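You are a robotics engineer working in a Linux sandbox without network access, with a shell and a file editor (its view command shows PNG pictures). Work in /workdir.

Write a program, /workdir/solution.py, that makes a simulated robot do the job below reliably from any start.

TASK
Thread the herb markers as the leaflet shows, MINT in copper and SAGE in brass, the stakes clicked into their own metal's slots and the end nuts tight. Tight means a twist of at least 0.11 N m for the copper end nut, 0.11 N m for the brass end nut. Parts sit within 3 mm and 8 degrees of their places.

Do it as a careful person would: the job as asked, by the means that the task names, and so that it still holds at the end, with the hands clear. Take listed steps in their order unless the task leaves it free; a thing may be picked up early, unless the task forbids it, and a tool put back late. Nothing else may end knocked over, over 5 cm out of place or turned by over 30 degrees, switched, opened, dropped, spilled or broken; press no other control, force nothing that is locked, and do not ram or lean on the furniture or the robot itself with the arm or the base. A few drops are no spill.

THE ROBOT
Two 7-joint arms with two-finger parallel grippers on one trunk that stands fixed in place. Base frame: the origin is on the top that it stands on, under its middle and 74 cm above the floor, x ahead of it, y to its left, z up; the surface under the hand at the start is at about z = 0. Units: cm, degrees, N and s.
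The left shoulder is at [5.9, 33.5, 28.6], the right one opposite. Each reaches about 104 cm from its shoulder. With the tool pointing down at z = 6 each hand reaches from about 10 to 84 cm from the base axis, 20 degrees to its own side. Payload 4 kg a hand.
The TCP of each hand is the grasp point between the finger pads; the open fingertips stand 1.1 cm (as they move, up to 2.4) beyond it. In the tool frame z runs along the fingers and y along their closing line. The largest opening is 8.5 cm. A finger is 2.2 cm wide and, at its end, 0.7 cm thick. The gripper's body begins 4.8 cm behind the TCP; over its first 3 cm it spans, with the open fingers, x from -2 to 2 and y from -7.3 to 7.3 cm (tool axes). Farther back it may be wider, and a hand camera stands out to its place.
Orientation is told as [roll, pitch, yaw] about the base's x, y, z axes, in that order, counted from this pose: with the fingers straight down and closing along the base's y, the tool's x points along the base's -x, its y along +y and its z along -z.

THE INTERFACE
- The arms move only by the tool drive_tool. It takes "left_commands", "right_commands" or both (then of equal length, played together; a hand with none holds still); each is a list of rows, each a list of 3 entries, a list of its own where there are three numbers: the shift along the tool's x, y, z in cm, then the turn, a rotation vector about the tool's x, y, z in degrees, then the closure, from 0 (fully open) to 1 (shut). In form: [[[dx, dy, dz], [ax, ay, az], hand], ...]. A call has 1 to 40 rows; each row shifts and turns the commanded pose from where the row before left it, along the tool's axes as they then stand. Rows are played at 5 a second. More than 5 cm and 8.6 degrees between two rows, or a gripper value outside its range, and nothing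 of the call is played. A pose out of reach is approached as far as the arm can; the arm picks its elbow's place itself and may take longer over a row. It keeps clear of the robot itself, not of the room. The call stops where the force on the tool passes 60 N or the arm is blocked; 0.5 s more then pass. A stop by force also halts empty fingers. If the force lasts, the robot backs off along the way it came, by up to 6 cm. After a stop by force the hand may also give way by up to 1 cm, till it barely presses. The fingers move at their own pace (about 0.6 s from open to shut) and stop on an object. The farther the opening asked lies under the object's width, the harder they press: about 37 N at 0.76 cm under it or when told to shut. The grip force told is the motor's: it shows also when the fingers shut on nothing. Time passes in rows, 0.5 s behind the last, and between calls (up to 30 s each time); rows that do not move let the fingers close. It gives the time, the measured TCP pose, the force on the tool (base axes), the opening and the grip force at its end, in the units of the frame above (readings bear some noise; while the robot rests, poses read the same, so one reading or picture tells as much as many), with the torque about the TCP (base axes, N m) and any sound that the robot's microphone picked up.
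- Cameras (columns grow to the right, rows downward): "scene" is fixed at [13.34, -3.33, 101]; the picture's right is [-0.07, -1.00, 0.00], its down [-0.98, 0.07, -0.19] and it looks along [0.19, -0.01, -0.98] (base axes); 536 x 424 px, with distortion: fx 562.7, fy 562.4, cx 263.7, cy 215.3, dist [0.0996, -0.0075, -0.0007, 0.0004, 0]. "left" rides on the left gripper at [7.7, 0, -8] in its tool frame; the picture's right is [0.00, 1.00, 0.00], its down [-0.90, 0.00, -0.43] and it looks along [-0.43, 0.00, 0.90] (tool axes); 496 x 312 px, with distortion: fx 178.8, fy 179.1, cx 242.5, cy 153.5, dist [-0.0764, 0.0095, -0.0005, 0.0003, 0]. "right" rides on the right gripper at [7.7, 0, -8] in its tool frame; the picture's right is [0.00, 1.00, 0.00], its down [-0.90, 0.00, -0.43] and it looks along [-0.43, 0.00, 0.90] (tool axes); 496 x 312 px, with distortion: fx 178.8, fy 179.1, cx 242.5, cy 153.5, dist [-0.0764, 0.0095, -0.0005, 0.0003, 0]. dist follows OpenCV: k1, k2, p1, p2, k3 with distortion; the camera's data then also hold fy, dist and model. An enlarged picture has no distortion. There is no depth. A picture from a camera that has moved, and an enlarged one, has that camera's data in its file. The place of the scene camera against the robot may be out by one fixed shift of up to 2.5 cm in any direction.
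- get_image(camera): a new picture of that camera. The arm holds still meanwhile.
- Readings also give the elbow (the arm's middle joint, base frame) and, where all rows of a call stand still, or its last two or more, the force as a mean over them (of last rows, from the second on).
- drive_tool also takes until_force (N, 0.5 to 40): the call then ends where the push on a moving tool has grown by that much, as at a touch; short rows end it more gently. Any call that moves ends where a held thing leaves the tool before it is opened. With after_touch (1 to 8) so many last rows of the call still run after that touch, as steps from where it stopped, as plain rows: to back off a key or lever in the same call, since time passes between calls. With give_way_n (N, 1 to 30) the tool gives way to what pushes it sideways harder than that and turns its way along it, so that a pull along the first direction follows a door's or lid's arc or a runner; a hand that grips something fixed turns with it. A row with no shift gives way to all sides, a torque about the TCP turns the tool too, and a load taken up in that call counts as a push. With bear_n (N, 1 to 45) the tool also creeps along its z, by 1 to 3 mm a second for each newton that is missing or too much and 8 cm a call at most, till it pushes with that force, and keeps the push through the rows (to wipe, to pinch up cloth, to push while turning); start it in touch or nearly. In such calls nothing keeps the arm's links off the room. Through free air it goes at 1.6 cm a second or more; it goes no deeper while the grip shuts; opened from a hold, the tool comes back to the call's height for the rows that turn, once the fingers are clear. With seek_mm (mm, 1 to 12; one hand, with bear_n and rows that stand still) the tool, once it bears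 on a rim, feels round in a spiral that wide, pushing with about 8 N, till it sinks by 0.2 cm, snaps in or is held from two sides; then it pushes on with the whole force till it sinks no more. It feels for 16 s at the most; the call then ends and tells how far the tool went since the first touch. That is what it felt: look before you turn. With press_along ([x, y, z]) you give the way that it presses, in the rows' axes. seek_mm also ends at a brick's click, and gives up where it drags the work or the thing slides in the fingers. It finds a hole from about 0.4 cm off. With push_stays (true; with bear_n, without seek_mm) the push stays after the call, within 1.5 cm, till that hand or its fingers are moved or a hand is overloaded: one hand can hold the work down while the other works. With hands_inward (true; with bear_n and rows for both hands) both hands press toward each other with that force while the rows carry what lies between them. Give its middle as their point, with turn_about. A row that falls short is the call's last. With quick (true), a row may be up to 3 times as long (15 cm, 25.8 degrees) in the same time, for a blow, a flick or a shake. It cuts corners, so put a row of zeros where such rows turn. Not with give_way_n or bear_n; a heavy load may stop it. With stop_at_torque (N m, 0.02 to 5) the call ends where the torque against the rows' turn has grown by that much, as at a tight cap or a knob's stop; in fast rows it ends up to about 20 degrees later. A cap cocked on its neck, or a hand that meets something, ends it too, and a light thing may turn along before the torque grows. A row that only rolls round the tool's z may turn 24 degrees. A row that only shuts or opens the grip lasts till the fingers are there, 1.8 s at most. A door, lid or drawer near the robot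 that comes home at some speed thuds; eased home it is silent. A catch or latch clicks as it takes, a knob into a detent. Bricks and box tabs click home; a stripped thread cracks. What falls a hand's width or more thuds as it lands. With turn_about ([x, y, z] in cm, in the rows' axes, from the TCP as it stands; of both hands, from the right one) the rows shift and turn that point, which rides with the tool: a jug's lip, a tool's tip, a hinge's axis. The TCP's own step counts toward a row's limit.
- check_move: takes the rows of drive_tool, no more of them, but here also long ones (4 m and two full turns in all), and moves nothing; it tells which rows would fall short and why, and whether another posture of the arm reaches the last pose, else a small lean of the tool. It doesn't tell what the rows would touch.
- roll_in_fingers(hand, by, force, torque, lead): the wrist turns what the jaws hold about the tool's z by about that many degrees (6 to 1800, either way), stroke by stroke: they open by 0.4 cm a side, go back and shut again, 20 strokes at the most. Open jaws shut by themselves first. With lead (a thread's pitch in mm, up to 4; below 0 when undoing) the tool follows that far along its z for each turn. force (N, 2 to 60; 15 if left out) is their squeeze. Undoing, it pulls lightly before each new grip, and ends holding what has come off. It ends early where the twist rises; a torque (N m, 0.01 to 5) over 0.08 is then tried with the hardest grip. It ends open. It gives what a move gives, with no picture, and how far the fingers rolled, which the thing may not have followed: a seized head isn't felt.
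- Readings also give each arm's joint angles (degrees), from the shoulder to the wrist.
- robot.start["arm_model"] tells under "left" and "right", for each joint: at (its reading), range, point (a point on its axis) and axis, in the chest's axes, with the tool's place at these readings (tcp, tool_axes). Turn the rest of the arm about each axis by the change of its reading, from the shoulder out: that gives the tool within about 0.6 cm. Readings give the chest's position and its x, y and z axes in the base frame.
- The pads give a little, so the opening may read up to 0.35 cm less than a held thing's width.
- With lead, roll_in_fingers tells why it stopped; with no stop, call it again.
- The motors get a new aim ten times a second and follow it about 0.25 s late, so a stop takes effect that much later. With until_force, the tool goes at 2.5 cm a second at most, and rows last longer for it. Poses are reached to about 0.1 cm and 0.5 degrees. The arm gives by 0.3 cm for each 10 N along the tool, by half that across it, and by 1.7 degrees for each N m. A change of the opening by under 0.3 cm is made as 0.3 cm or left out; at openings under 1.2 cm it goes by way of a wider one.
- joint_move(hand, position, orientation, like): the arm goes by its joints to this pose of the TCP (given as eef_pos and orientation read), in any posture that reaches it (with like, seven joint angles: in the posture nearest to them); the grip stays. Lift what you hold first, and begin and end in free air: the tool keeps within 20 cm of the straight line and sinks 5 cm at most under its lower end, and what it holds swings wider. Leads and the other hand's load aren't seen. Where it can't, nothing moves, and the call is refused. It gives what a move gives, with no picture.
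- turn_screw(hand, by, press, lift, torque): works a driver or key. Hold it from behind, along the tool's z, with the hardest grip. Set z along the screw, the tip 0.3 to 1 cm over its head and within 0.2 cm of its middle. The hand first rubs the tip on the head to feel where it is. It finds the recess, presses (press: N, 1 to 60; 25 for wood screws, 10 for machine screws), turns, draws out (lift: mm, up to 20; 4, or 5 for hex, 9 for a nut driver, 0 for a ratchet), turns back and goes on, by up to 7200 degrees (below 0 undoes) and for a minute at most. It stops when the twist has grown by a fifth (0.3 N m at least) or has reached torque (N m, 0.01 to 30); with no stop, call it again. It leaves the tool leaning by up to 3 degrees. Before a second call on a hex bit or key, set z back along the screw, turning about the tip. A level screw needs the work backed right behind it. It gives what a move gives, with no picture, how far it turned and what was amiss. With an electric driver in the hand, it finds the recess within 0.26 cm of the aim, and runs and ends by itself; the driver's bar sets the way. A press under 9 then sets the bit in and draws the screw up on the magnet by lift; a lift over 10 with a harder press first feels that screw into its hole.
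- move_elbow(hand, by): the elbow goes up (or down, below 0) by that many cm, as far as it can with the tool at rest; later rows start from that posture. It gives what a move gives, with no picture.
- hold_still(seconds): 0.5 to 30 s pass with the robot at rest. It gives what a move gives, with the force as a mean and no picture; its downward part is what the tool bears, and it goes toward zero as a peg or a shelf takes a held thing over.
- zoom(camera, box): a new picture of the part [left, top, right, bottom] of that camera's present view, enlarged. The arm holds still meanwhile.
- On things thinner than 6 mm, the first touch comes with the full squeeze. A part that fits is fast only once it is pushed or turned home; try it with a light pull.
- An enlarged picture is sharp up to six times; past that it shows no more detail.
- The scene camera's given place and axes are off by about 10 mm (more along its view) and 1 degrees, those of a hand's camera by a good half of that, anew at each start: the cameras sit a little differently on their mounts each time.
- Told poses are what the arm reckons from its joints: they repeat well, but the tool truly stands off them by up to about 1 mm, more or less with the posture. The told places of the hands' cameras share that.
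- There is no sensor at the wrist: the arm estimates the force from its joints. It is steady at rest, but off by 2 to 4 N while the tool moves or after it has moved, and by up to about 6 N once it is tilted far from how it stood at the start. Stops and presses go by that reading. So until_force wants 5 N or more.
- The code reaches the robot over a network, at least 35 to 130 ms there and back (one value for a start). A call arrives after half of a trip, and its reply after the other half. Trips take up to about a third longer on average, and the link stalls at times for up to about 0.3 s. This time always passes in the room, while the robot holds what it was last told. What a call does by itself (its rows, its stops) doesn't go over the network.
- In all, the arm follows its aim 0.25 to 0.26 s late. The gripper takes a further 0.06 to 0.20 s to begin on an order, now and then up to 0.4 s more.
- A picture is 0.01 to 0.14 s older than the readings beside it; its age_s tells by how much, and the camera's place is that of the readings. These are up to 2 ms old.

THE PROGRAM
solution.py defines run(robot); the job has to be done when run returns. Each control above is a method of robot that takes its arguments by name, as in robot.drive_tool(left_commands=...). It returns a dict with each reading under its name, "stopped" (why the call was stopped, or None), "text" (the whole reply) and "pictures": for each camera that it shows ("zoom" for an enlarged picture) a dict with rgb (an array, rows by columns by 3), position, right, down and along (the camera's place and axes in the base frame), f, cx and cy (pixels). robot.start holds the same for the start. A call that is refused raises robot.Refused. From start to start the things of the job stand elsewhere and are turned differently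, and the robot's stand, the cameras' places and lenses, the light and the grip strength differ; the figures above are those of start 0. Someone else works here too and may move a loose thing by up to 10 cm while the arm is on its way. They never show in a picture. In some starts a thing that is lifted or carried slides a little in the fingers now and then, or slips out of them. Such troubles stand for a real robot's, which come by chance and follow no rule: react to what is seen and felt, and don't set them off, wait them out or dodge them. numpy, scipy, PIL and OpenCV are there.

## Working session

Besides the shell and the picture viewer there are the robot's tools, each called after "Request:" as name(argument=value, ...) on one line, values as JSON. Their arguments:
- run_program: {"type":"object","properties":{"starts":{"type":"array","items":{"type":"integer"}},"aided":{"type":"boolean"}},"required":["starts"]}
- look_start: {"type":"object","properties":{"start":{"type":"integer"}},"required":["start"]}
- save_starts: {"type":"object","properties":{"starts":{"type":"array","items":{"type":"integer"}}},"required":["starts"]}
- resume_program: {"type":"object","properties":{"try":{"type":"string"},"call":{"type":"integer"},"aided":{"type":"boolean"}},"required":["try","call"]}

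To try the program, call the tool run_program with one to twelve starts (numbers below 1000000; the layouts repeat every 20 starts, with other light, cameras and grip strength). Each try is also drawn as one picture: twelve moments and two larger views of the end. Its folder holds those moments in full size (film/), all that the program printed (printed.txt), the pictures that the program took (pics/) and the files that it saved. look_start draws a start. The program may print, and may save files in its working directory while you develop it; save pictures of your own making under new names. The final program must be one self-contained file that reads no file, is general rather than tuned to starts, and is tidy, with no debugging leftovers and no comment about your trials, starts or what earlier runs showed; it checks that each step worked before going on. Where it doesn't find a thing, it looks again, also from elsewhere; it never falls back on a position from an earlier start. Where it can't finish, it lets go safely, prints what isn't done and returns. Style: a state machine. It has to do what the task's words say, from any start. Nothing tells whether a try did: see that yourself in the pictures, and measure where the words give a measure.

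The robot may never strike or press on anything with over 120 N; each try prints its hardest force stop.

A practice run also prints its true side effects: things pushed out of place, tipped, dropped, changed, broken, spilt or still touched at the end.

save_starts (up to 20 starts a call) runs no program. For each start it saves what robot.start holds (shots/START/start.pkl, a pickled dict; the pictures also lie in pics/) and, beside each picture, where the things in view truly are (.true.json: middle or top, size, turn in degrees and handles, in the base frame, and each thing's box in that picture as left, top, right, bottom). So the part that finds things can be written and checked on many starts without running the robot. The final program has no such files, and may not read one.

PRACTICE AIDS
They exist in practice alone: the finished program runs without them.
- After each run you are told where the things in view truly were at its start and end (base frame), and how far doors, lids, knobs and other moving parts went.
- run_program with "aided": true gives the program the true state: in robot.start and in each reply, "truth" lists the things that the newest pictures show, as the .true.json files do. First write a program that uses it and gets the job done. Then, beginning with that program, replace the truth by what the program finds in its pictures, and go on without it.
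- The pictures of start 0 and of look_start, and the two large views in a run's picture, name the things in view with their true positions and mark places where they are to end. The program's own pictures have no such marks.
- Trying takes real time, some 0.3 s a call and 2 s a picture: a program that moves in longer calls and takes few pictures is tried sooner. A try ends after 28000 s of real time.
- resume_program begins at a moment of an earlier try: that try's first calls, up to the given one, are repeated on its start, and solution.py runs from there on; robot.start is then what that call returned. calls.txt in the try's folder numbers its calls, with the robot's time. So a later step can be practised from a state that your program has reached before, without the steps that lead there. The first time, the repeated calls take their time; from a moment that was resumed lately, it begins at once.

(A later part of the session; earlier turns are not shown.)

```bash
cd /workdir; cat dev/l_plan.py dev/x_log.py
```

```text
# ---------------------------------------------------------------- planning grasps

Grasp = collections.namedtuple("Grasp", "cost tool hover posture opening width held")
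LEANS = np.arange(-25.0, 61.0, 5.0)
LEANING_UPS = np.column_stack([np.sin(np.radians(LEANS)), 0 * LEANS, -np.cos(np.radians(LEANS))])
APPROACH, LIFT = 6.0, 7.0
WIDEST = 1.9
STAKE_LEANS = (0, 10, -10, 18, -18, 30, -30, 45, -45)
STAKE_GRIPS = ([(COLLAR / 2, x, COLLAR_WIDTH, 3 * abs(x)) for x in (0, 0.7, -0.7)]
               + [(along, 0, ROD_WIDTH, 3 + along / 2) for along in (2.8, 4.5, 6.5)])


def padded_hand(*gaps):
    """The hand at several openings, with room to spare round all but its pads."""
    balls = np.unique(np.vstack([hand_balls(gap) for gap in gaps]), axis=0)
    return balls + np.outer(balls[:, 3] > 0, (0, 0, 0, 0.5))


def readiness(kind, held, width):
    """How far a held part is tilted, as a share of what threading allows; infinite if it is held too low or crookedly."""
    held = kind.righted(held, -Z)
    tips = carry(inverse(held), grid((-PAD_HALF, PAD_HALF), (-width / 2, width / 2), [fingertip(width)]))
    if tips[:, 2].min() < 0.05 - kind.half or width > WIDEST:
        return np.inf
    return angle_between(held[:3, 2], -Z) / (8 if kind.shape is NUT else 18)


def landings(kind, held, width):
    """For each lean of the tool, the cost of putting a held part down like that, and the TCP's height for it."""
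    ups = LEANING_UPS @ held[:3, :3]
    upright = np.abs(ups[:, 2]) if kind.reversible else ups[:, 2]
    lying = np.abs(ups[:, :2]).max(axis=1) if kind.letter else np.linalg.norm(ups[:, :2], axis=1)
    tilts = np.degrees(np.arccos(np.clip([upright, lying], -1, 1)))
    costs = np.where(tilts <= 20, (tilts / 12) ** 2 + [[0], [8]], 14 + tilts / 10).min(axis=0)
    resting = kind.depth(ups) - LEANING_UPS @ held[:3, 3]
    pads = PAD_HALF * np.abs(LEANING_UPS[:, 0]) - fingertip(width) * LEANING_UPS[:, 2]
    drops = np.maximum(pads + 0.15 - resting, 0.03)
    return costs + (LEANS / 45) ** 2 + 2 * drops + 12 * (drops > 0.6), resting + drops


def stake_balls(held):
    return np.column_stack([carry(held, np.linspace(*STAKE_ENDS, 14)), np.full(14, 0.7)])


def stake_landings(held):
    lowest = (LEANING_UPS @ stake_balls(held)[:, :3].T).min(axis=1)
    return 6 * np.abs(LEANING_UPS @ held[:3, 2]), 1.0 - lowest


def prospect(kind, held, width):
    """What it will cost to get a part that is held like this on to its rod."""
    tilt = readiness(kind, held, width)
    return 3 * tilt if tilt < 0.7 else 4 + landings(kind, held, width)[0].min()


def pinches(kind, frame):
    """Closing lines for the fingers: each with the part's width, its axes once squeezed, and a cost."""
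    axes = frame[:3, :3]
    if kind.letter:
        lines = [(sign * axis, 2 * kind.half) for axis in axes.T for sign in (1, -1)]
    else:
        level = unit(np.cross(axes[:, 2], Z) + 1e-3 * np.cross(axes[:, 2], X))
        lines = [(line, 2 * kind.radius) for line in turn(axes[:, 2], np.arange(0, 360, 15)) @ level]
        lines += [(sign * axes[:, 2], 2 * kind.half) for sign in (1, -1)]
    for line, width in lines:
        slope = abs(angle_between(line, Z) - 90)
        for share in ((1, 0.5, 0) if kind.letter and slope > 10 else (1,)) if slope < 42 else ():
            levelled = unit(line * (1, 1, share))
            yield levelled, width, swing(line, levelled) @ axes, slope * (0.06 - 0.04 * share)
        for askew in (-30, -15, 15, 30, 45) if kind.letter and slope < 10 else ():
            crooked = turn(Z, askew) @ line
            yield crooked, 2 * kind.half * np.abs(crooked @ axes).sum(), axes, 10


def plan_grasp(rig, hand, spot):
    """The grasp of a part that promises the least trouble, or None."""
    kind, options = spot.kind, []
    for line, width, axes, cost in pinches(kind, spot.frame):
        down = unit(line * line[2] - Z)
        for lean in np.arange(-30, 61, 5):
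            rotation = np.column_stack([np.cross(line, down), line, down]) @ turn(Y, lean)
            held = pose(rotation.T @ axes, (0, 0, fingertip(width) - kind.hold))
            repeats = sum(turn_between(pose(rotation), tool) < 35 for tool in spot.grasps)
            own = cost + (lean / 50) ** 2 + 3 * repeats
            outlook = min(prospect(kind, shifted(held, x * X), width) for x in (-0.4, 0, 0.4))
            options.append((own + outlook, own, rotation, axes, width))
    near = {name: [block for block in blocks if block.distance(spot.place) < (16 if isinstance(name, Spot) else 40)]
            for name, blocks in rig.things.items() if name is not spot}
    floors = near.pop("workspace") + near.pop("boards")
    unsure = [block for other in list(near) if isinstance(other, Spot) and not other.kind for block in near.pop(other)]
    things = [block for blocks in near.values() for block in blocks] + rig.robot_blocks(hand)
    best = Grasp(np.inf, *[None] * 6)
    for bound, own, rotation, axes, width in sorted(options, key=lambda option: option[0]):
        if bound >= best.cost:
            break
        tool = pose(rotation, spot.place - rotation[:, 2] * (fingertip(width) - kind.hold))
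        posture, strain = rig.posture(hand, [tool @ pose(place=-APPROACH * Z), tool, shifted(tool, LIFT * Z)])
        if bound + strain >= best.cost:
            continue
        for spare in (1.6, 0.8):
            offsets = grid((0, 0.4, -0.4, 0.7, -0.7), kind.hold + np.array([0, 0.3, 0.6, -0.35] if kind.letter else [0, 0.3, -0.2]))
            helds = [pose(rotation.T @ axes, (x, 0, fingertip(width) - depth)) for x, depth in offsets]
            tools = np.array([pose(axes, spot.place) @ inverse(held) for held in helds])
            balls = np.concatenate([place_balls(tools, padded_hand(width + spare, width))] + [
                place_balls(tools @ pose(place=-back * Z), padded_hand(width + spare)) for back in (1.2, 3, APPROACH)], axis=1)
            over_floor, room, leeway = clearance(balls, floors), clearance(balls, things), clearance(balls, unsure)
            costs = (own + strain + 0.8 * (spare < 1) + np.abs(offsets[:, 0]) + np.abs(offsets[:, 1] - kind.hold)
                     + 6 * np.maximum(0.28 - over_floor, 0) + 1.5 * np.maximum(1 - np.minimum(room, leeway), 0)
                     + 15 * (leeway < 0.05) + 1.5 * (offsets[:, 1] < 0))
            for k in np.flatnonzero((over_floor > 0.1) & (room > 0.05)):
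                cost = costs[k] + prospect(kind, helds[k], width)
                if cost < best.cost:
                    best = Grasp(cost, tools[k], tools[k] @ pose(place=-APPROACH * Z), posture, width + spare, width, helds[k])
    return best if best.tool is not None else None


def righting_strain(rig, hand, kind, part):
    """What it will cost to take a lying part from the side of its top, so that it can be stood up."""
    costs = [8.0]
    for yaw in heading(part[:3, 2]) + np.array([0, 180] if kind.reversible else [0]):
        for rotation in (downward(yaw + 180, -25), downward(yaw, 55)):
            tools = [pose(rotation, part[:3, 3] - rotation[:, 2] * back) for back in (2.2 + APPROACH, 2.2)]
            if rig.hand_room(hand, tools, 3.4, ("workspace", "boards"), NO_LOAD).min() > 0.8:
                costs.append(rig.posture(hand, tools)[1])
    return min(costs)


def plan_set_down(rig, bench, hand, kind, held, width):
    """Tool poses above and at a free place for a part (as upright as can be) or a stake (as flat), and a posture."""
    costs, heights = landings(kind, held, width) if kind else stake_landings(held)
    hand_shape, strains, best = padded_hand(width, width + 1.4), {}, (np.inf, None, None)
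    floors, things = rig.things["workspace"] + rig.things["boards"], rig.blocks(but=("workspace", "boards"))
    pairs = [(cost + far, k, place) for far, place in bench.free_places(rig.tool(hand)[:3, 3]) for k, cost in enumerate(costs)]
    for rank, (bound, k, place) in enumerate(sorted(pairs, key=lambda pair: pair[0])):
        if bound + rank / 50 >= best[0]:
            break
        rotations = [downward(yaw, LEANS[k]) for yaw in range(0, 360, 30)]
        lying = kind and abs((rotations[0] @ held[:3, 2])[2]) < 0.7
        tools = [pose(rotation, place - (rotation @ held[:3, 3]) * (1, 1, 0) + heights[k] * Z) for rotation in rotations]
        rooms = clearance(place_balls(tools, np.vstack([hand_shape, rig.loads[hand]])), things + rig.robot_blocks(hand))
        for tool, over_floor, room in zip(tools, clearance(place_balls(tools, hand_shape), floors), rooms):
            if over_floor > 0.1 and room > 0.3:
                poses, key = [shifted(tool, LIFT * Z), tool], (*place, round(heading((tool @ held)[:3, 2])))
                posture, strain = rig.posture(hand, poses)
                cost = bound + max(1.5 - room, 0) + strain
                if lying and cost < best[0]:
                    if key not in strains:
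                        strains[key] = righting_strain(rig, hand, kind, tool @ held)
                    cost += strains[key]
                best = min(best, (cost, poses, posture), key=lambda row: row[0])
    if best[1] is None:
        raise OutOfReach("there is no place to put it down")
    return best[1:]


def rod_grasps(held):
    """The poses, in a held stake's frame, from which the other hand can take its rod end on, closing across the blade."""
    if carry(inverse(held), 2 * Z)[2] > COLLAR + 0.9 or abs(held[1, 2]) > 0.5:
        return []
    holder = [block.moved(inverse(held)) for block in hand_blocks(3.5)]
    grasps = [pose(np.column_stack([-side * X, side * Y, -Z]), Z * (ROD_TIP + PALM + 0.6)) for side in (1, -1)]
    return [grasp for grasp in grasps if clearance(place_balls(grasp, hand_balls(2.5)), holder).min() > 0.3]


def stake_pinches(stake):
    """Ways to grasp a lying stake, as a cost, a width and a tool pose: from both sides, or by the collar's flat faces."""
    axis = stake[:3, 2]
    for side, roll, lean, sunk, (along, x, width, bother) in itertools.product(
            (1, -1), (0, 12, -12, 24, -24), STAKE_LEANS, (0.6, 0.4, 0.18), STAKE_GRIPS):
        line = side * turn(axis, roll) @ unit(np.cross(Z, axis))
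        rotation = np.column_stack([-side * axis, line, side * np.cross(line, axis)]) @ turn(Y, lean)
        yield (bother + abs(lean) / 15 + abs(roll) / 10 + 2 * (side < 0) + 4 * (0.6 - sunk), width,
               pose(rotation, carry(stake, Z * along) + rotation @ (x, 0, sunk - fingertip(width))))
    over_blade, beside_blade = grid((0, -0.6, 0.6), [-0.37]), grid((-PAD_HALF - 0.37, PAD_HALF + 0.37), (0.5, 0.1))
    for side, spin, roll in itertools.product((1, -1), (0, 90, 180, 270), (0, 20, -20)):
        down = stake[:3, :3] @ turn(Z, spin + roll) @ X
        rotation = np.column_stack([side * np.cross(axis, down), side * axis, down])
        for x, sunk in (over_blade if spin % 180 else beside_blade) if down[2] < -0.6 else ():
            yield (3 + abs(roll) / 20 + abs(x) - sunk, COLLAR,
                   pose(rotation, carry(stake, Z * COLLAR / 2) + rotation @ (x, 0, sunk - fingertip(COLLAR))))


def plan_stake_grasp(rig, hand, metal, stake):
    """The grasp of a lying stake: one from which it can be handed over or, failing that, moved to a better place."""
    ways, options = list(stake_pinches(stake)), []
    blocks = [block for block in rig.blocks(but=(metal,)) + rig.robot_blocks(hand) if block.distance(stake[:3, 3]) < 45]
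    for width, spare in itertools.product((COLLAR_WIDTH, COLLAR, ROD_WIDTH), (1.4, 0.8)):
        costs, _, tools = zip(*(way for way in ways if way[1] == width))
        balls = np.concatenate([place_balls(tools, padded_hand(width, width + spare))] + [
            place_balls(tools @ pose(place=-back * Z), padded_hand(width + spare)) for back in (2.5, APPROACH)], axis=1)
        for cost, tool, room in zip(costs, tools, clearance(balls, blocks)):
            if room > 0.05:
                awkward = not all(rod_grasps(shifted(inverse(tool) @ stake, x * X)) for x in (-0.3, 0.3))
                options.append((cost + (spare < 1) + 6 * awkward + 5 * max(0.25 - room, 0),
                                [tool @ pose(place=-APPROACH * Z), tool, shifted(tool, LIFT * Z)], width, spare))
    (hover, tool, _), posture, width, spare = rig.choose(hand, options)
    return Grasp(0, tool, hover, posture, width + spare, width, inverse(tool) @ stake)


def plan_hand_over(rig, giver, held):
    """The giver's pose and posture for offering a stake's rod, and the taker's grasp in the stake's frame."""
    taker, side, best = OTHER[giver], rig.arms[giver].side, (np.inf, None)
    spins = np.array([0, 180]) - heading(held[1, :3])
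    for z, x, y, yaw, tilt, spin, grasp in itertools.product(
            (23, 28, 33), (27, 33, 39), (6, 14, 22), (0, 25, -25), (35, 50), spins, rod_grasps(held)):
        stake = pose(turn(Z, yaw) @ turn(X, side * tilt) @ turn(Z, spin), (x, side * y, z))
        giving, taking = stake @ inverse(held), [stake @ grasp @ pose(place=-9 * Z), stake @ grasp]
        if giving[2, 2] > 0 or best[0] < 1 + z / 50:
            continue
        room = min(clearance(place_balls(giving, np.vstack([hand_balls(3.5), stake_balls(held)])), rig.blocks()).min(),
                   clearance(place_balls(taking, hand_balls(2.5)), rig.blocks()).min())
        if room > 2.5:
            posture, strain = rig.posture(giver, [giving, giving @ pose(place=-APPROACH * Z)])
            if strain + z / 50 < best[0]:
                cost = strain + rig.posture(taker, taking)[1] + z / 50
                best = min(best, (cost, (giving, posture, grasp)), key=lambda pair: pair[0])
    if best[1] is None:
        raise OutOfReach("there is no place to hand the stake over")
    return best[1]


# ======== dev harness
import pickle, time, traceback, zlib, base64
np.set_printoptions(precision=2,suppress=True,linewidth=200)
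class D:
    n=0; log=[]; truth={}; state=''; job=None; out=None; marks={}; fixed={}; last=[]
def say(*a):
    print(*a,file=D.out); D.out.flush()
def delta(F,F2): d=inverse(F)@F2; return np.r_[d[:3,3],np.degrees(Rotation.from_matrix(d[:3,:3]).as_rotvec())]
def near_truth(p):
    ts=[t for t in D.last if 'centre' in t and 'board' not in t['name'] and 'stake' not in t['name']]
    if not ts: return ''
    t=min(ts,key=lambda t:np.linalg.norm(np.array(t['centre'])-p)); return f"[truth {t['name']} err {p-np.array(t['centre'])} yaw {t.get('yaw')}]"
def flush():
    for l in D.log: pickle.dump(l,D.stream)
    D.log.clear(); D.stream.flush()
_call=Rig.call
def call(self,name,**k):
    D.n+=1; c0=time.process_time()
    try: r=_call(self,name,**k)
    except Setback as e: say(f'  #{D.n} {name} REFUSED {e} {k}'); D.n-=1; raise
    h=k.get('hand') or k.get('camera') or ('left' if 'left_commands' in k else 'right')
    if name in('zoom','get_image'):
        D.last=r.get('truth') or []
        pic=dict(r['pictures']['zoom' if name=='zoom' else h]); pic['rgb']=np.asarray(pic['rgb'],np.uint8)
        flush(); D.log.append(dict(tag=f'{D.n}_{D.state}',n=D.n,hand=h,pic=pic,tool=self.tool(h),gap=self.gap(h),joints=self.joints(h),eye=self.eyes[h].error,mount=self.eyes[h].mount,truth=r.get('truth')))
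        say(f'  #{D.n} {name} {h}')
    else:
        extra=[l for l in r['text'].split('\n') if l and not l.startswith(('left_','right_','chest','time_s','left joints','right joints','truth'))]
        o={a:(np.round(b,2).tolist() if not isinstance(b,str) else b) for a,b in k.items() if a not in('left_commands','right_commands','hand','position','orientation','like')}
        T=self.tool(h); say(f"  #{D.n} t={r['time_s']:.0f} {name} {h} {o or ''} -> {T[:3,3]} z{T[:3,2]} yaw {heading(-T[:3,0]):.0f} gap {self.gap(h)} F{self.force(h)}",' | '.join(extra)[:300])
    return r
Rig.call=call
def snapshot(j,state):
    r,b=j.rig,j.bench
    if b.jig is None or j.uncalibrated: return
    D.fixed.update(model=r.state['arm_model'],cloth=b.cloths[0].outside.astype(np.float16),leaflet=b.leaflet[0].frame,mounts={h:r.eyes[h].mount for h in HANDS})
    sp=[dict(place=s.place,tint=s.tint,faintness=s.faintness,kind=s.kind and s.kind.name,frame=s.frame,looks=list(s.looks),grasps=list(s.grasps)) for s in b.spots+([j.spot] if j.spot else [])]
    if D.n not in D.marks or state not in('RECOVER','WITHDRAW'): D.marks[D.n]=pickle.dumps(dict(state=state,readings={k:v for k,v in r.state.items() if k not in('pictures','text','truth','arm_model')},eyes={h:r.eyes[h].error for h in HANDS},met=r.met,aims=r.aims,closures=r.closures,loads=r.loads,jig=b.jig,boards=b.boards,stakes=b.stakes,
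        stacks={m:[k.name for k in ks] for m,ks in b.stacks.items()},spots=sp,spot=(b.spots.index(j.spot) if j.spot in b.spots else -1) if j.spot else None,steps=len(j.steps),
        hold=j.hold and vars(j.hold),job={k:v for k,v in vars(j).items() if isinstance(v,(int,float,str,np.ndarray,dict,type(None))) and k not in('hold','spot')},failed=j.failed.name))
def restore(j,m,fixed):
    r,b=j.rig,j.bench; K={k.name:k for k in KINDS}
    for h in HANDS: r.eyes[h].error=m['eyes'][h]; r.eyes[h].mount=fixed['mounts'][h]
    r.met=m.get('met',r.met); r.aims,r.closures,r.loads,b.jig,b.boards,b.stakes=[m[k] for k in('aims','closures','loads','jig','boards','stakes')]
    b.stacks={a:[K[n] for n in ks] for a,ks in m['stacks'].items()}
    b.leaflet=[Block(fixed['leaflet'],(10,21,15.3),.5)]; b.back_wall=[Block.between((carry(fixed['leaflet'],(-10,0,-15.3))[0]+18,-150,0),(150,150,150))]; H=Heaps.__new__(Heaps); H.corner=HIGH+12; H.outside=fixed['cloth'].astype(float); b.cloths=[H]
    sp=[]
    for d in m['spots']:
        s=Spot(d['place'],d['tint']); s.kind=K.get(d['kind']); s.faintness=d.get('faintness',0); s.frame,s.looks,s.grasps=d['frame'],d['looks'],d['grasps']; sp.append(s)
    b.spots=sp[:-1] if m['spot'] is not None else sp; j.spot=None if m['spot'] is None else sp[m['spot']]
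    j.steps=j.steps[len(j.steps)-m['steps']:]; j.uncalibrated=[]; vars(j).update(m['job']); j.failed=State[m['failed']]
    if m['hold']: j.hold=Hold.__new__(Hold); vars(j.hold).update(m['hold'])
    b.publish()
def wrap_state(name):
    f=getattr(Job,name)
    def g(self):
        D.state=name; D.job=self; snapshot(self,name.upper()); c=time.process_time()
        say(f"== {name.upper()} after #{D.n} t={self.rig.state['time_s']:.0f} :",self.describe(self.step) if self.steps else '')
        try: return f(self)
        except Setback as e: say('  SETBACK',e); raise
        finally:
            if time.process_time()-c>3: say(f'  cpu {time.process_time()-c:.1f}')
    setattr(Job,name,g)
for s_ in State:
    if s_ is not State.END: wrap_state(s_.name.lower())
def spy(name,tell,owner=None):
    f=getattr(owner,name) if owner else globals()[name]
    def g(*a,**k):
        r=f(*a,**k)
        try: say('   ',name+':',tell(r,*a,**k))
        except Exception as e: say('   ',name,'spy failed',repr(e))
        return r
    setattr(owner,name,g) if owner else globals().__setitem__(name,g)
_fit=fit
def fit(*a,**k):
    r=_fit(*a,**k); D.share=r[1]; return r
_best_fit=best_fit
def best_fit(*a,**k):
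    r=_best_fit(*a,**k); D.share=r[1]; return r
def drawn(shape,F):
    if D.log and F is not None: D.log[-1].setdefault('drawn',[]).append((next(n for n in('JIG','STAKE','GLASS','NUT','CUBE') if globals()[n] is shape),F))
    return ''
def tf(F): return f'{F[:3,3]} z{F[:3,2]} head {heading(F[:3,0]):.1f}'
spy('settle_eye',lambda r,views,jig:'None' if r is None else f'{tf(r)} eye {delta(np.eye(4),views[0].eye.error)}')
spy('recognise',lambda r,v,p,t,fl:f'{p} floors {fl} -> '+('None '+near_truth(p) if r is None else f'{r[0].name} {tf(r[1])} level {r[2]} {near_truth(r[1][:3,3])}'+drawn(r[0].shape,r[1])))
spy('follow',lambda r,k,F,v,*a:f'share {D.share:.2f} '+('None' if r is None else f'moved {r[:3,3]-F[:3,3]} {wrap(heading(r[:3,0])-heading(F[:3,0])):.1f} {near_truth(r[:3,3])}'+drawn(k.shape,r)))
spy('in_fingers',lambda r,k,F,v,*a:'None' if r is None else f'agree {agreement(k.shape,r,v):.2f} held {(inverse(v.tool)@r)[:3,3]} z{(inverse(v.tool)@r)[:3,2]} change {v.tool[:3,:3].T@(r-F)[:3,3]} {turn_between(r,F):.1f} {near_truth(r[:3,3])}'+drawn(k.shape,r))
for n_ in('offered_stake','hanging_stake'): spy(n_,lambda r,F,v,*a:f'share {D.share:.2f} '+('None' if r is None else f'change {delta(F,r)} foot moved {carry(r,-BLADE*Z)-carry(F,-BLADE*Z)}'+drawn(STAKE,r)))
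spy('locate_stake',lambda r,m,g,v:'None' if r is None else f'{tf(r)} moved {r[:3,3]-g[:3,3]}'+drawn(STAKE,r))
spy('on_axis',lambda r,k,F,v,*a:f'share {D.share:.2f} '+('None' if r is None else f'off {delta(F,r)} {near_truth(r[:3,3])}'+drawn(k.shape if k else STAKE,r)))
spy('plan_grasp',lambda r,rig,h,s:f'{h} '+('None' if r is None else f'cost {r.cost:.1f} tool z{r.tool[:3,2]} y{r.tool[:3,1]} opening {r.opening:.1f} held {r.held[:3,3]} z{r.held[:3,2]}'))
spy('track_jig',lambda r,b,v:f'moved {r} share {D.share:.2f} {tf(b.jig)}'+drawn(JIG,b.jig),Bench)
spy('take_in',lambda r,b,v,m,h:f'stakes { {k:f[:3,3] for k,f in b.stakes.items()} } spots '+' '.join(f"({s.place[0]:.0f},{s.place[1]:.0f} {(s.kind or min(KINDS,key=lambda k:k.unlike(s.tint))).name[:2]}{'!' if s.kind else ''})" for s in b.spots),Bench)
spy('find_fixtures',lambda r,b,*a:f'jig {tf(b.jig)} boards {[tf(f) for f in b.boards.values()]} leaflet {b.leaflet[0].frame[:3,3]}',Bench)
RESUME=None
def run(robot):
    D.out=open('trace.txt','w'); D.stream=open('stream.pkl','wb')
    try:
        if RESUME:
            n,m,fixed=pickle.loads(zlib.decompress(base64.b64decode(RESUME))); m=pickle.loads(m); D.n=n+2
            pics={h:robot.get_image(camera=h) for h in HANDS}
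            robot.start={'arm_model':fixed['model'],**robot.start,**pics['right'],'pictures':{h:pics[h]['pictures'][h] for h in HANDS}}
            job=Job(robot); restore(job,m,fixed); job.run(State[m['state']])
        else: Job(robot).run()
    except Exception: traceback.print_exc(file=D.out); raise
    finally:
        flush(); say('peak MB',__import__('resource').getrusage(0).ru_maxrss//1000,'cpu',round(time.process_time())); D.out.close(); pickle.dump(dict(log=D.log,marks=D.marks,fixed=D.fixed,truth={}),open('log.pkl','wb'))
```

```bash
cd /workdir; sed -n 538,580p runs/028_start80/trace.txt | grep -v zoom | cut -c1-230; echo ======; sed -n 405,430p runs/028_start85/trace.txt | grep -v zoom | cut -c1-230
```

```text
  #337 t=760 drive_tool left  -> [38.08 18.89  3.9 ] z[-0.  0. -1.] yaw 82 gap 1.8 F[ 1.1  0.1 -2.6] 
    in_fingers: agree 0.67 held [-0.04  0.01  2.21] z[ 0.  0. -1.] change [-0.04  0.01  0.  ] 0.0 [truth teal letter bead err [-0.03  0.03 -0.01] yaw 173.0]
  #339 t=762 drive_tool left  -> [38.06 18.95 10.92] z[-0.  0. -1.] yaw 82 gap 1.8 F[ 0.3 -1.4 -1.2] 
== THREAD after #339 t=762 : T bead on the copper stake
  #340 t=765 joint_move left  -> [34.26 -6.41 26.93] z[ 0.  0. -1.] yaw 92 gap 1.8 F[ 0.2 -0.8 -0.6] 
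  #341 t=766 joint_move left  -> [34.35 -6.34 26.16] z[ 0.  0. -1.] yaw 92 gap 1.8 F[ 1.3  0.3 -0.1] 
  FORCED DROP T bead on the copper stake at [34.34 -6.3  23.95] z[-0. -0.  1.] head 2.0
  #342 t=766 drive_tool left  -> [34.35 -6.34 26.16] z[ 0.  0. -1.] yaw 92 gap 3.28 F[ 1.4  0.2 -0.1] 
  #343 t=769 hold_still right {'seconds': 2} -> [ 39.98 -39.99  31.94] z[-0.  0. -1.] yaw -120 gap 2.99 F[-1.6 -0.9 -2.2] 
  #344 t=770 drive_tool left  -> [34.35 -6.34 26.16] z[ 0.  0. -1.] yaw 92 gap 0.0 F[ 1.3  0.  -0.2] 
  SETBACK forced drop
== RECOVER after #344 t=770 : T bead on the copper stake
== SEARCH after #344 t=770 : T bead on the copper stake
  #345 t=775 joint_move left  -> [40.01 40.04 32.02] z[-0. -0. -1.] yaw 90 gap 0.0 F[ 0.4 -0.5 -0.6] 
  #346 t=780 joint_move right  -> [40.11 -6.3  35.66] z[-0.19 -0.   -0.98] yaw -0 gap 2.99 F[-0.2 -0.4 -0.5] 
    track_jig: moved 0.0781255774729257 share 0.91 [38.69 -6.25  7.4 ] z[-0. -0.  1.] head -179.4
    take_in: stakes {} spots (47,52 S ) (47,40 co) (44,42 co) (43,47 N ) (43,10 R ) (42,16 O ) (37,15 A ) (35,27 S ) (32,11 G ) (32,16 N ) (30,-2 R ) (28,23 M ) (47,-10 R ) (43,-19 co) (34,6 I ) (25,-30 br) (40,-47 gl) (26,-29 br)
== FIND_PART after #347 t=780 : T bead on the copper stake
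== SEARCH after #347 t=780 : T bead on the copper stake
  #348 t=786 joint_move right  -> [ 39.97 -40.03  32.03] z[ 0.  0. -1.] yaw -120 gap 2.99 F[-1.   0.8 -1.5] 
  #349 t=791 joint_move left  -> [36.75 -0.03 35.73] z[-0.19  0.   -0.98] yaw -0 gap 0.0 F[ 0.8 -2.4 -3. ] 
    track_jig: moved 0.05946249477460058 share 0.83 [38.73 -6.29  7.4 ] z[-0. -0.  1.] head -179.4
    take_in: stakes {} spots (47,52 S ) (47,40 co) (44,42 co) (43,47 N ) (43,10 R ) (42,16 O ) (37,15 A ) (35,27 S ) (32,11 G ) (32,16 N ) (30,-2 R ) (28,23 M ) (47,-10 R ) (43,-19 co) (34,6 I ) (25,-30 br) (40,-47 gl) (26,-29 br)
== FIND_PART after #350 t=791 : T bead on the copper stake
  #351 t=796 joint_move left  -> [46.11 17.38 14.27] z[ 0. -0. -1.] yaw -0 gap 0.0 F[-0.2 -1.3 -0.5] 
  #353 t=798 drive_tool left  -> [46.16  3.38 14.28] z[ 0.  0. -1.] yaw -0 gap 0.0 F[-0.6 -0.7 -1.7] 
    recognise: [42.53 10.41  1.7 ] floors [0.8] -> R bead [42.44 10.71  1.69] z[0. 0. 1.] head 11.3 level True [truth grey letter bead err [ 0.04  0.01 -0.01] yaw -80.0]
== FIND_PART after #354 t=798 : T bead on the copper stake
== SEARCH after #354 t=798 : T bead on the copper stake
  #355 t=803 joint_move left  -> [39.99 40.02 31.97] z[ 0. -0. -1.] yaw 60 gap 0.0 F[ 2.5 -1.9 -0.5] 
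  #356 t=808 joint_move right  -> [ 48.8  -13.97  35.7 ] z[-0.19 -0.   -0.98] yaw 0 gap 2.99 F[-1.2 -0.4 -1.5] 
    track_jig: moved 0.0941663952579225 share 0.85 [38.66 -6.23  7.4 ] z[-0. -0.  1.] head -179.4
    take_in: stakes {} spots (47,52 S ) (47,40 co) (44,42 co) (43,47 N ) (42,11 R !) (42,16 O ) (37,15 A ) (35,27 S ) (32,11 G ) (32,16 N ) (30,-2 R ) (28,23 M ) (47,-10 R ) (43,-19 co) (34,6 I ) (25,-30 br) (40,-47 gl) (41,-6 br)
== FIND_PART after #357 t=808 : T bead on the copper stake
  #358 t=814 joint_move right  -> [ 39.97 -40.04  32.05] z[-0.  0. -1.] yaw -90 gap 2.99 F[0.1 1.5 0.3] 
  #359 t=817 joint_move left  -> [45.98 22.73 14.25] z[-0.  0. -1.] yaw 0 gap 0.0 F[ 0.9  0.5 -1. ] 
======
  #266 t=581 drive_tool left  -> [28.71 32.25  3.93] z[-0.1   0.14 -0.98] yaw 125 gap 1.8 F[ 0.2 -0.3  1.4] 
    in_fingers: agree 0.64 held [-0.    0.01  2.21] z[-0.17  0.   -0.98] change [-0.    0.01 -0.  ] 0.0 [truth teal letter bead err [-0.02 -0.04  0.05] yaw 35.0]
  #268 t=583 drive_tool left  -> [28.75 32.24 10.86] z[-0.1   0.14 -0.98] yaw 125 gap 1.8 F[ 0.7 -0.5 -1.8] 
== THREAD after #268 t=583 : T bead on the copper stake
  #269 t=586 joint_move left  -> [22.1   1.31 26.95] z[ 0.13  0.11 -0.98] yaw 39 gap 1.8 F[ 1.9  0.2 -1.4] 
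  #270 t=587 joint_move left  -> [22.16  1.35 25.36] z[ 0.13  0.11 -0.98] yaw 39 gap 1.8 F[ 0.1  0.1 -0.1] 
  FORCED DROP T bead on the copper stake at [22.45  1.61 23.18] z[ 0. -0.  1.] head -50.6
  #271 t=588 drive_tool left  -> [22.16  1.35 25.38] z[ 0.13  0.11 -0.98] yaw 39 gap 3.32 F[ 0.   0.  -0.2] 
  #272 t=591 hold_still right {'seconds': 2} -> [ 40.03 -40.03  31.99] z[ 0.  0. -1.] yaw 120 gap 3.24 F[ 0.2 -0.2 -2.2] 
  #273 t=592 drive_tool left  -> [22.16  1.35 25.37] z[ 0.13  0.11 -0.98] yaw 39 gap 0.0 F[ 0.1  0.1 -0.2] 
  SETBACK forced drop
== RECOVER after #273 t=592 : T bead on the copper stake
== SEARCH after #273 t=592 : T bead on the copper stake
  #274 t=596 joint_move left  -> [28.24  1.58 35.67] z[-0.19  0.   -0.98] yaw 0 gap 0.0 F[-0.2  0.2 -2.3] 
    track_jig: moved 0.03203838583191483 share 0.86 [25.12 -1.85  7.4 ] z[-0.  0.  1.] head 127.8
    take_in: stakes {} spots (37,45 co) (33,-6 O ) (32,21 O ) (32,16 R ) (26,3 O ) (24,34 N ) (23,7 O ) (19,15 S ) (17,3 O ) (17,20 G ) (29,-36 co) (22,-33 I ) (21,23 A ) (30,-43 T ) (35,-39 gl) (37,16 M ) (24,15 br) (27,-4 br) (2
== FIND_PART after #275 t=596 : T bead on the copper stake
== SEARCH after #275 t=596 : T bead on the copper stake
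  #276 t=600 joint_move left  -> [36.76 -0.02 35.6 ] z[-0.19  0.   -0.98] yaw 0 gap 0.0 F[-0.8 -0.5 -1.2] 
    track_jig: moved 0.05996974126706924 share 0.78 [25.12 -1.84  7.4 ] z[-0.  0.  1.] head 128.1
    take_in: stakes {} spots (37,45 co) (33,-6 O ) (32,21 O ) (32,16 R ) (26,3 O ) (24,34 N ) (23,7 O ) (19,15 S ) (17,3 O ) (17,20 G ) (29,-36 co) (22,-33 I ) (21,23 A ) (30,-43 T ) (35,-39 gl) (24,15 br) (27,-4 br) (27,-7 A ) (2
== FIND_PART after #277 t=600 : T bead on the copper stake
  #278 t=608 joint_move left  -> [39.98 40.05 32.03] z[-0. -0. -1.] yaw 60 gap 0.0 F[ 0.  -0.8 -1.6] 
```

```bash
cd /workdir; sed -n 188,330p runs/028_start87/trace.txt | grep -v zoom | grep -v joint_move | cut -c1-250 | head -90
```

```text
    in_fingers: agree 0.67 held [-0.02  0.01  2.11] z[ 0. -0. -1.] change [-0.02  0.01 -0.  ] 0.0 [truth round glass bead err [-0.01  0.02 -0.02] yaw 57.0]
  #135 t=347 drive_tool right  -> [ 43.77 -13.91   9.8 ] z[ 0.  0. -1.] yaw -90 gap 1.81 F[ 0.  -0.3 -0.9] 
== THREAD after #135 t=347 : glass bead on the copper stake
  FORCED DROP glass bead on the copper stake at [43.38  2.47 22.03] z[-0.  0.  1.] head 25.1
  #138 t=352 drive_tool right  -> [43.36  2.48 24.16] z[ 0. -0. -1.] yaw -65 gap 3.4 F[ 3.4 -0.6  0.6] 
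  #139 t=355 hold_still right {'seconds': 2} -> [43.36  2.48 24.16] z[ 0. -0. -1.] yaw -65 gap 3.4 F[ 3.4 -0.5  0.7] 
  #140 t=356 drive_tool right  -> [43.36  2.48 24.16] z[ 0. -0. -1.] yaw -65 gap 0.0 F[ 3.4 -0.5  0.6] 
  SETBACK forced drop
== RECOVER after #140 t=356 : glass bead on the copper stake
== SEARCH after #140 t=356 : glass bead on the copper stake
    track_jig: moved 0.1130354512809623 share 0.92 [39.26  0.57  7.4 ] z[0. 0. 1.] head 23.8
    take_in: stakes {} spots (45,24 T ) (46,46 S ) (44,48 co) (43,20 O ) (43,15 R ) (43,52 S ) (39,10 E ) (39,30 G ) (35,33 S ) (35,23 A ) (31,1 O ) (27,13 M ) (27,21 N ) (49,-40 O ) (42,-29 br) (35,-15 gl) (32,-22 gl) (32,16 I ) (27,-18 co)
== FIND_PART after #143 t=365 : glass bead on the copper stake
  #147 t=377 drive_tool right  -> [ 27.71 -12.78  14.27] z[ 0.  0. -1.] yaw -135 gap 0.0 F[0.8 0.6 1.8] 
    recognise: [ 35.25 -15.22   1.7 ] floors [0.0, 0.8] -> glass bead [ 35.37 -15.05   0.9 ] z[-0.04 -1.   -0.  ] head -2.1 level True [truth round glass bead err [-0.03 -0.05 -0.  ] yaw 177.0]
  cpu 3.6
== FIND_PART after #148 t=377 : glass bead on the copper stake
== PICK_PART after #148 t=377 : glass bead on the copper stake
    plan_grasp: right cost 13.4 tool z[ 0.    0.09 -1.  ] y[ 1.   -0.04 -0.  ] opening 3.4 held [-0.7   0.    2.11] z[ 1.   -0.    0.09]
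    plan_grasp: left cost 13.5 tool z[ 0.01  0.17 -0.98] y[-1.    0.04  0.  ] opening 3.4 held [0.7  0.   2.11] z[-0.98  0.    0.17]
  #150 t=401 drive_tool right  -> [ 39.98 -39.96  31.99] z[ 0.  0. -1.] yaw 120 gap 3.48 F[ 1.8  1.7 -1.8] 
    follow: share 0.78 moved [0.02 0.03 0.  ] -0.6 [truth round glass bead err [-0.02 -0.02  0.02] yaw 177.0]
  #153 t=407 drive_tool right  -> [ 35.33 -14.71   5.48] z[ 0.01  0.09 -1.  ] yaw -92 gap 3.48 F[-0.7 -0.7 -0.7] 
  #154 t=408 drive_tool right {'until_force': 6.0} -> [ 35.42 -14.45   3.05] z[ 0.01  0.09 -1.  ] yaw -92 gap 3.48 F[ 0.9  0.5 -0.1] 
  #155 t=409 drive_tool right  -> [ 35.41 -14.44   3.04] z[ 0.01  0.09 -1.  ] yaw -92 gap 1.67 F[ 0.9  0.4 -0.1] 
    in_fingers: agree 0.81 held [-0.78  0.    2.11] z[1.   0.   0.09] change [-0.08  0.    0.  ] 0.0 [truth round glass bead err [-0.01 -0.03 -0.03] yaw 177.0]
  #157 t=411 drive_tool right  -> [ 35.4  -14.58  10.12] z[ 0.01  0.09 -1.  ] yaw -92 gap 1.67 F[ 0.6  0.5 -2.1] 
  cpu 17.4
== SET_DOWN after #157 t=411 : glass bead on the copper stake
    in_fingers: agree 0.67 held [-0.78  0.01  2.11] z[1.   0.   0.09] change [-0.  0.  0.] 0.0 [truth round glass bead err [-0.06  0.01  0.03] yaw 90.0]
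  #160 t=417 drive_tool right  -> [ 42.6  -12.02   5.11] z[ 0.09 -0.   -1.  ] yaw 180 gap 1.67 F[ 0.7  0.6 -0.8] 
  #161 t=419 drive_tool right {'until_force': 6.0} -> [ 42.58 -11.96   3.1 ] z[ 0.09 -0.   -1.  ] yaw 180 gap 1.67 F[1.2 1.4 0.7] 
  #162 t=420 drive_tool right  -> [ 42.57 -11.96   3.1 ] z[ 0.09 -0.   -1.  ] yaw 180 gap 3.21 F[1.2 1.1 0.8] 
  #163 t=421 drive_tool right  -> [ 42.6  -12.01  10.15] z[ 0.09 -0.   -1.  ] yaw 180 gap 3.21 F[0.4 1.2 0.4] 
== FIND_PART after #163 t=421 : glass bead on the copper stake
  #166 t=426 drive_tool right  -> [44.42 -4.47 13.5 ] z[-0. -0. -1.] yaw 135 gap 3.21 F[ 1.7 -0.4  0.2] 
    recognise: [ 41.99 -11.97   0.93] floors [0.0] -> glass bead [ 42.   -11.98   0.9 ] z[ 1.  0. -0.] head -179.8 level True [truth round glass bead err [-0.1   0.02 -0.  ] yaw 90.0]
  cpu 3.1
== FIND_PART after #167 t=426 : glass bead on the copper stake
== PICK_PART after #167 t=426 : glass bead on the copper stake
    plan_grasp: right cost 7.9 tool z[ 0.42  0.   -0.91] y[-0.  1.  0.] opening 3.4 held [0.   0.   2.31] z[ 0.91 -0.   -0.42]
  #168 t=432 drive_tool right  -> [44.4  -4.48 13.5 ] z[ 0.  0. -1.] yaw 135 gap 3.51 F[1.2 0.4 0. ] 
    follow: share 0.72 moved [ 0.01 -0.02  0.  ] -1.2 [truth round glass bead err [-0.09  0.01  0.02] yaw 90.0]
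  #172 t=442 drive_tool right  -> [ 39.96 -12.02   5.09] z[ 0.42  0.   -0.91] yaw 0 gap 3.51 F[0.1 1.2 0.8] 
  #173 t=444 drive_tool right {'until_force': 6.0} -> [ 41.06 -12.     3.07] z[ 0.42  0.   -0.91] yaw 0 gap 3.51 F[0.5 0.2 1.2] 
  #174 t=445 drive_tool right  -> [ 41.05 -12.     3.07] z[ 0.42  0.   -0.91] yaw 0 gap 1.67 F[ 0.6 -0.1  1.3] 
    in_fingers: agree 0.72 held [0.09 0.01 2.31] z[ 0.91 -0.   -0.42] change [0.09 0.01 0.  ] 0.0 [truth round glass bead err [-0.16  0.02  0.03] yaw 90.0]
  #176 t=447 drive_tool right  -> [ 41.09 -11.95  10.15] z[ 0.42  0.   -0.91] yaw 0 gap 1.67 F[-2.1  2.   0.9] 
== SET_DOWN after #176 t=447 : glass bead on the copper stake
    in_fingers: agree 0.75 held [0.09 0.01 2.31] z[ 0.91 -0.   -0.42] change [0. 0. 0.] 0.0 [truth round glass bead err [ 0.04 -0.02  0.09] yaw 97.0]
  #180 t=455 drive_tool right  -> [ 24.93 -11.59   4.48] z[-0.38  0.66 -0.65] yaw -60 gap 1.67 F[ 2.4 -3.7 -1. ] 
  #181 t=457 drive_tool right {'until_force': 6.0} -> [ 24.83 -11.59   2.54] z[-0.38  0.66 -0.64] yaw -60 gap 1.67 F[ 0.8 -3.7 -0.1] 
  #182 t=458 drive_tool right  -> [ 24.93 -11.66   2.54] z[-0.38  0.66 -0.65] yaw -60 gap 3.21 F[ 0.7 -3.  -0.6] 
  #183 t=459 drive_tool right  -> [ 24.86 -11.58   9.5 ] z[-0.38  0.66 -0.65] yaw -60 gap 3.21 F[ 1.2 -3.6 -2.7] 
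== FIND_PART after #183 t=459 : glass bead on the copper stake
  #186 t=465 drive_tool right  -> [ 27.48 -16.97  13.72] z[ 0.  0. -1.] yaw -0 gap 3.21 F[0.  0.1 1.5] 
    recognise: [ 23.93 -10.     1.12] floors [0.0] -> glass bead [ 24.02 -10.08   0.55] z[-0.  0.  1.] head -0.0 level True [truth round glass bead err [ 0.02  0.02 -0.05] yaw 98.0]
  cpu 3.5
== FIND_PART after #187 t=465 : glass bead on the copper stake
== PICK_PART after #187 t=465 : glass bead on the copper stake
    plan_grasp: right cost 0.2 tool z[ 0. -0. -1.] y[-0.26  0.97 -0.  ] opening 3.4 held [0.   0.   2.11] z[ 0. -0. -1.]
  #188 t=469 drive_tool right  -> [ 27.51 -16.96  13.71] z[-0. -0. -1.] yaw -0 gap 3.51 F[-0.6  0.2  0.5] 
    follow: share 0.75 moved [ 0.02 -0.01  0.  ] -0.0 [truth round glass bead err [0.04 0.   0.  ] yaw 98.0]
  #191 t=472 drive_tool right  -> [ 24.02 -10.06   5.1 ] z[ 0.  0. -1.] yaw 15 gap 3.51 F[-0.3 -0.6  0. ] 
  #192 t=474 drive_tool right {'until_force': 6.0} -> [ 24.02 -10.14   2.71] z[ 0.  0. -1.] yaw 15 gap 3.51 F[0.4 0.2 1.3] 
  #193 t=475 drive_tool right  -> [ 24.02 -10.14   2.72] z[ 0.  0. -1.] yaw 15 gap 1.81 F[0.6 0.1 1.2] 
    in_fingers: agree 0.81 held [-0.02  0.01  2.11] z[ 0. -0. -1.] change [-0.02  0.01 -0.  ] 0.0 [truth round glass bead err [ 0.04 -0.02  0.01] yaw 97.0]
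  #195 t=476 drive_tool right  -> [ 23.99 -10.12   9.78] z[ 0.  0. -1.] yaw 15 gap 1.81 F[ 1.8  0.3 -1.7] 
== THREAD after #195 t=476 : glass bead on the copper stake
    track_jig: moved 0.090992098747447 share 0.88 [39.28  0.63  7.4 ] z[0. 0. 1.] head 23.5
    in_fingers: agree 0.79 held [-0.02  0.01  2.11] z[ 0. -0. -1.] change [ 0.  0. -0.] 0.0 [truth round glass bead err [ 0.01  0.   -0.  ] yaw 93.0]
  #200 t=482 drive_tool right  -> [43.4   2.43 21.  ] z[ 0. -0. -1.] yaw 10 gap 1.81 F[ 0.6 -1.1  1.6] 
  #201 t=485 drive_tool right {'until_force': 6.0} -> [43.41  2.38 19.29] z[-0. -0. -1.] yaw 10 gap 1.81 F[1.8 0.  3.2] 
  #202 t=488 drive_tool right {'until_force': 6.0} -> [43.37  2.39 13.4 ] z[-0. -0. -1.] yaw 10 gap 1.81 F[ 1.  -1.2  0.5] 
  #203 t=489 drive_tool right  -> [43.37  2.39 13.39] z[-0. -0. -1.] yaw 10 gap 3.0 F[ 1.  -1.2  0.8] 
  #204 t=491 drive_tool right  -> [43.39  2.41 24.35] z[-0. -0. -1.] yaw 10 gap 3.0 F[ 0.   0.3 -1.4] 
== CHECK after #204 t=491 : glass bead on the copper stake
  #205 t=492 drive_tool right  -> [37.45  1.32 24.31] z[ 0. -0. -1.] yaw 10 gap 3.0 F[-0.2  0.5  0.8] 
    track_jig: moved 0.08039711081666585 share 0.83 [39.27  0.56  7.4 ] z[0. 0. 1.] head 23.5
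    on_axis: share 0.52 off [ 0.    0.03  0.01 -0.08  0.07 -0.  ] [truth round glass bead err [-0.01 -0.02  0.01] yaw 91.0]
== NEXT_STEP after #207 t=492 : glass bead on the brass stake
== FIND_PART after #207 t=492 : glass bead on the brass stake
  #211 t=502 drive_tool left  -> [50.75 17.66 14.32] z[ 0.  0. -1.] yaw 45 gap 3.0 F[ 0.2  1.  -1.2] 
    recognise: [43.27 20.08  1.7 ] floors [0.8] -> O bead [43.09 20.19  1.59] z[0. 0. 1.] head 1.4 level True [truth white letter bead err [-0.01 -0.01 -0.11] yaw -88.0]
== FIND_PART after #212 t=502 : glass bead on the brass stake
  #215 t=507 drive_tool left  -> [50.58 12.35 14.26] z[-0.  0. -1.] yaw 45 gap 3.0 F[ 0.5  1.  -2.2] 
    recognise: [43.12 14.73  1.7 ] floors [0.8] -> R bead [43.   14.99  1.59] z[0. 0. 1.] head 9.3 level True [truth grey letter bead err [ 0.   -0.01 -0.11] yaw -81.0]
== FIND_PART after #216 t=507 : glass bead on the brass stake
  #220 t=516 drive_tool right  -> [ 29.38 -29.69  14.29] z[ 0.  0. -1.] yaw -45 gap 3.0 F[ 3.9  1.8 -0.5] 
    recognise: [ 31.83 -22.21   1.7 ] floors [0.8] -> None [truth copper end nut err [ 5.73 -3.81  0.8 ] yaw -3.0]
```

```bash
cd /workdir; for s in 82 88; do echo == $s; n=$(grep -n "FORCED DROP" runs/028_start$s/trace.txt | tail -1 | cut -d: -f1); sed -n "$n,+60p" runs/028_start$s/trace.txt | grep -v "zoom\|joint_move\|drive_tool\|track_jig" | cut -c1-330 | head -24; done; ls runs/028_start82 runs/028_start82/film
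```

```text
== 82
  FORCED DROP N bead on the copper stake at [25.29 11.48 13.53] z[-0.02 -0.08  1.  ] head 17.5
  #453 t=912 hold_still right {'seconds': 2} -> [ 40.01 -40.03  31.95] z[-0.  0. -1.] yaw -150 gap 3.03 F[-0.3  1.6 -1.6] head pan, tilt: [-2.8, 58.7]
  SETBACK forced drop
== RECOVER after #454 t=913 : N bead on the copper stake
== SEARCH after #454 t=913 : N bead on the copper stake
    take_in: stakes {} spots (32,-2 R ) (32,40 O ) (29,26 I ) (27,10 R ) (12,14 S ) (21,-18 br) (21,-38 co) (20,-14 R ) (28,3 O ) (21,-10 br) (20,-10 br) (33,-45 gl) (25,-48 O ) (29,15 R ) (21,-7 br) (22,-9 A ) (22,15 co) (28,-1 co) (26,10 N ) (26,21 M )
== FIND_PART after #456 t=916 : N bead on the copper stake
    recognise: [25.8   9.58  1.7 ] floors [0.8] -> None [truth pink letter bead err [ 0.1  -0.02  0.  ] yaw -68.0]
  cpu 3.1
== FIND_PART after #460 t=923 : N bead on the copper stake
    recognise: [25.8   9.58  1.7 ] floors [0.8] -> None [truth pink letter bead err [ 0.1  -0.02  0.  ] yaw -68.0]
== FIND_PART after #464 t=934 : N bead on the copper stake
    recognise: [32.02 40.46  0.9 ] floors [0.0] -> None [truth purple cloth err [-4.78 -2.84 -0.7 ] yaw None]
== FIND_PART after #468 t=942 : N bead on the copper stake
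    recognise: [28.96 14.65  1.7 ] floors [0.8] -> O bead [28.71 14.72  1.67] z[0. 0. 1.] head 6.0 level True [truth white letter bead err [ 0.01  0.02 -0.03] yaw -85.0]
== FIND_PART after #472 t=952 : N bead on the copper stake
== SEARCH after #472 t=952 : N bead on the copper stake
    take_in: stakes {} spots (32,-2 R ) (32,40 O ) (29,26 I ) (27,10 R ) (12,14 S ) (21,-18 br) (21,-38 co) (20,-14 R ) (28,3 O ) (21,-10 br) (20,-10 br) (33,-45 gl) (25,-48 O ) (29,15 O !) (21,-7 br) (22,-9 A ) (22,15 co) (28,-1 co) (26,10 N ) (26,21 M ) (22,-18 co) (30,-2 co)
== FIND_PART after #474 t=960 : N bead on the copper stake
    recognise: [32.17 -2.24  0.9 ] floors [0.0] -> None [truth threading jig err [ 8.67  3.16 -2.8 ] yaw -136.0]
  cpu 3.0
== FIND_PART after #478 t=973 : N bead on the copper stake
== SEARCH after #478 t=973 : N bead on the copper stake
    take_in: stakes {} spots (32,-2 R ) (32,40 O ) (29,26 I ) (27,10 R ) (12,14 S ) (21,-18 br) (21,-38 co) (20,-14 R ) (28,3 O ) (21,-10 br) (20,-10 br) (33,-45 gl) (25,-48 O ) (29,15 O !) (21,-7 br) (22,-9 A ) (22,15 co) (28,-1 co) (26,10 N ) (26,21 M ) (22,-18 co) (30,-2 co) (29,41 S )
== 88
  FORCED DROP T bead on the copper stake at [36.96 36.95  7.56] z[0.04 0.09 0.99] head -16.6
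  #331 t=705 hold_still right {'seconds': 2} -> [ 40.01 -39.99  32.  ] z[ 0.  0. -1.] yaw 180 gap 3.0 F[ 0.5 -2.2 -0.1] 
  SETBACK forced drop
== RECOVER after #332 t=706 : T bead on the copper stake
== SEARCH after #332 t=706 : T bead on the copper stake
    take_in: stakes {} spots (38,9 R ) (37,51 co) (36,17 co) (34,53 N ) (32,26 O ) (32,21 R ) (28,20 M ) (26,36 G ) (24,25 br) (23,37 S ) (20,19 N ) (26,-31 co) (39,-15 br) (36,2 R ) (20,6 R ) (33,8 br) (49,34 co) (35,51 S ) (22,13 R ) (34,8 br) (26,10 co)
== FIND_PART after #334 t=713 : T bead on the copper stake
== SEARCH after #334 t=713 : T bead on the copper stake
    take_in: stakes {} spots (38,9 R ) (37,51 co) (36,17 co) (34,53 N ) (32,26 O ) (32,21 R ) (28,20 M ) (26,36 G ) (24,25 br) (23,37 S ) (20,19 N ) (26,-31 co) (39,-15 br) (36,2 R ) (20,6 R ) (33,8 br) (49,34 co) (35,51 S ) (22,13 R ) (34,8 br) (26,10 co)
== FIND_PART after #336 t=716 : T bead on the copper stake
    recognise: [32.42 20.67  1.7 ] floors [0.8] -> R bead [32.38 20.72  1.68] z[0. 0. 1.] head 101.4 level True [truth grey letter bead err [-0.02  0.02 -0.02] yaw -80.0]
== FIND_PART after #340 t=723 : T bead on the copper stake
== SEARCH after #340 t=723 : T bead on the copper stake
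    take_in: stakes {} spots (38,9 R ) (37,51 co) (36,17 co) (34,53 N ) (32,26 O ) (32,21 R !) (28,20 M ) (26,36 G ) (24,25 br) (23,37 S ) (20,19 N ) (26,-31 co) (39,-15 br) (36,2 R ) (20,6 R ) (33,8 br) (49,34 co) (35,51 S ) (22,13 R ) (34,8 br) (26,10 co) (36,8 br)
== FIND_PART after #342 t=728 : T bead on the copper stake
    recognise: [32.42 26.02  1.7 ] floors [0.8] -> O bead [32.38 25.94  1.64] z[0. 0. 1.] head 92.9 level True [truth white letter bead err [-0.02  0.04 -0.06] yaw -87.0]
== FIND_PART after #346 t=736 : T bead on the copper stake
== SEARCH after #346 t=736 : T bead on the copper stake
    take_in: stakes {} spots (38,9 R ) (37,51 co) (36,17 co) (34,53 N ) (32,26 O !) (32,21 R !) (28,20 M ) (26,36 G ) (24,25 br) (23,37 S ) (20,19 N ) (26,-31 co) (39,-15 br) (36,2 R ) (20,6 R ) (33,8 br) (49,34 co) (35,51 S ) (22,13 R ) (34,8 br) (26,10 co) (36,8 br) (36,17 co) (24,10 co)
== FIND_PART after #349 t=742 : T bead on the copper stake
    recognise: [38.38  9.28  0.9 ] floors [0.0] -> None [truth orange letter bead err [ 1.88 -7.22 -0.  ] yaw -164.0]
  cpu 3.2
== FIND_PART after #354 t=751 : T bead on the copper stake
    recognise: [20.19  6.05  0.9 ] floors [0.0] -> None [truth threading jig err [-9.31 -1.45 -2.8 ] yaw -14.0]
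runs/028_start82:
calls.txt
film
film.png
log.pkl
pics
printed.txt
solution.py
stream.pkl
trace.txt

runs/028_start82/film:
00_0s.png
01_79s.png
02_170s.png
03_228s.png
04_333s.png
05_468s.png
06_647s.png
07_891s.png
08_1234s.png
09_1452s.png
10_1701s.png
11_1902s.png
```

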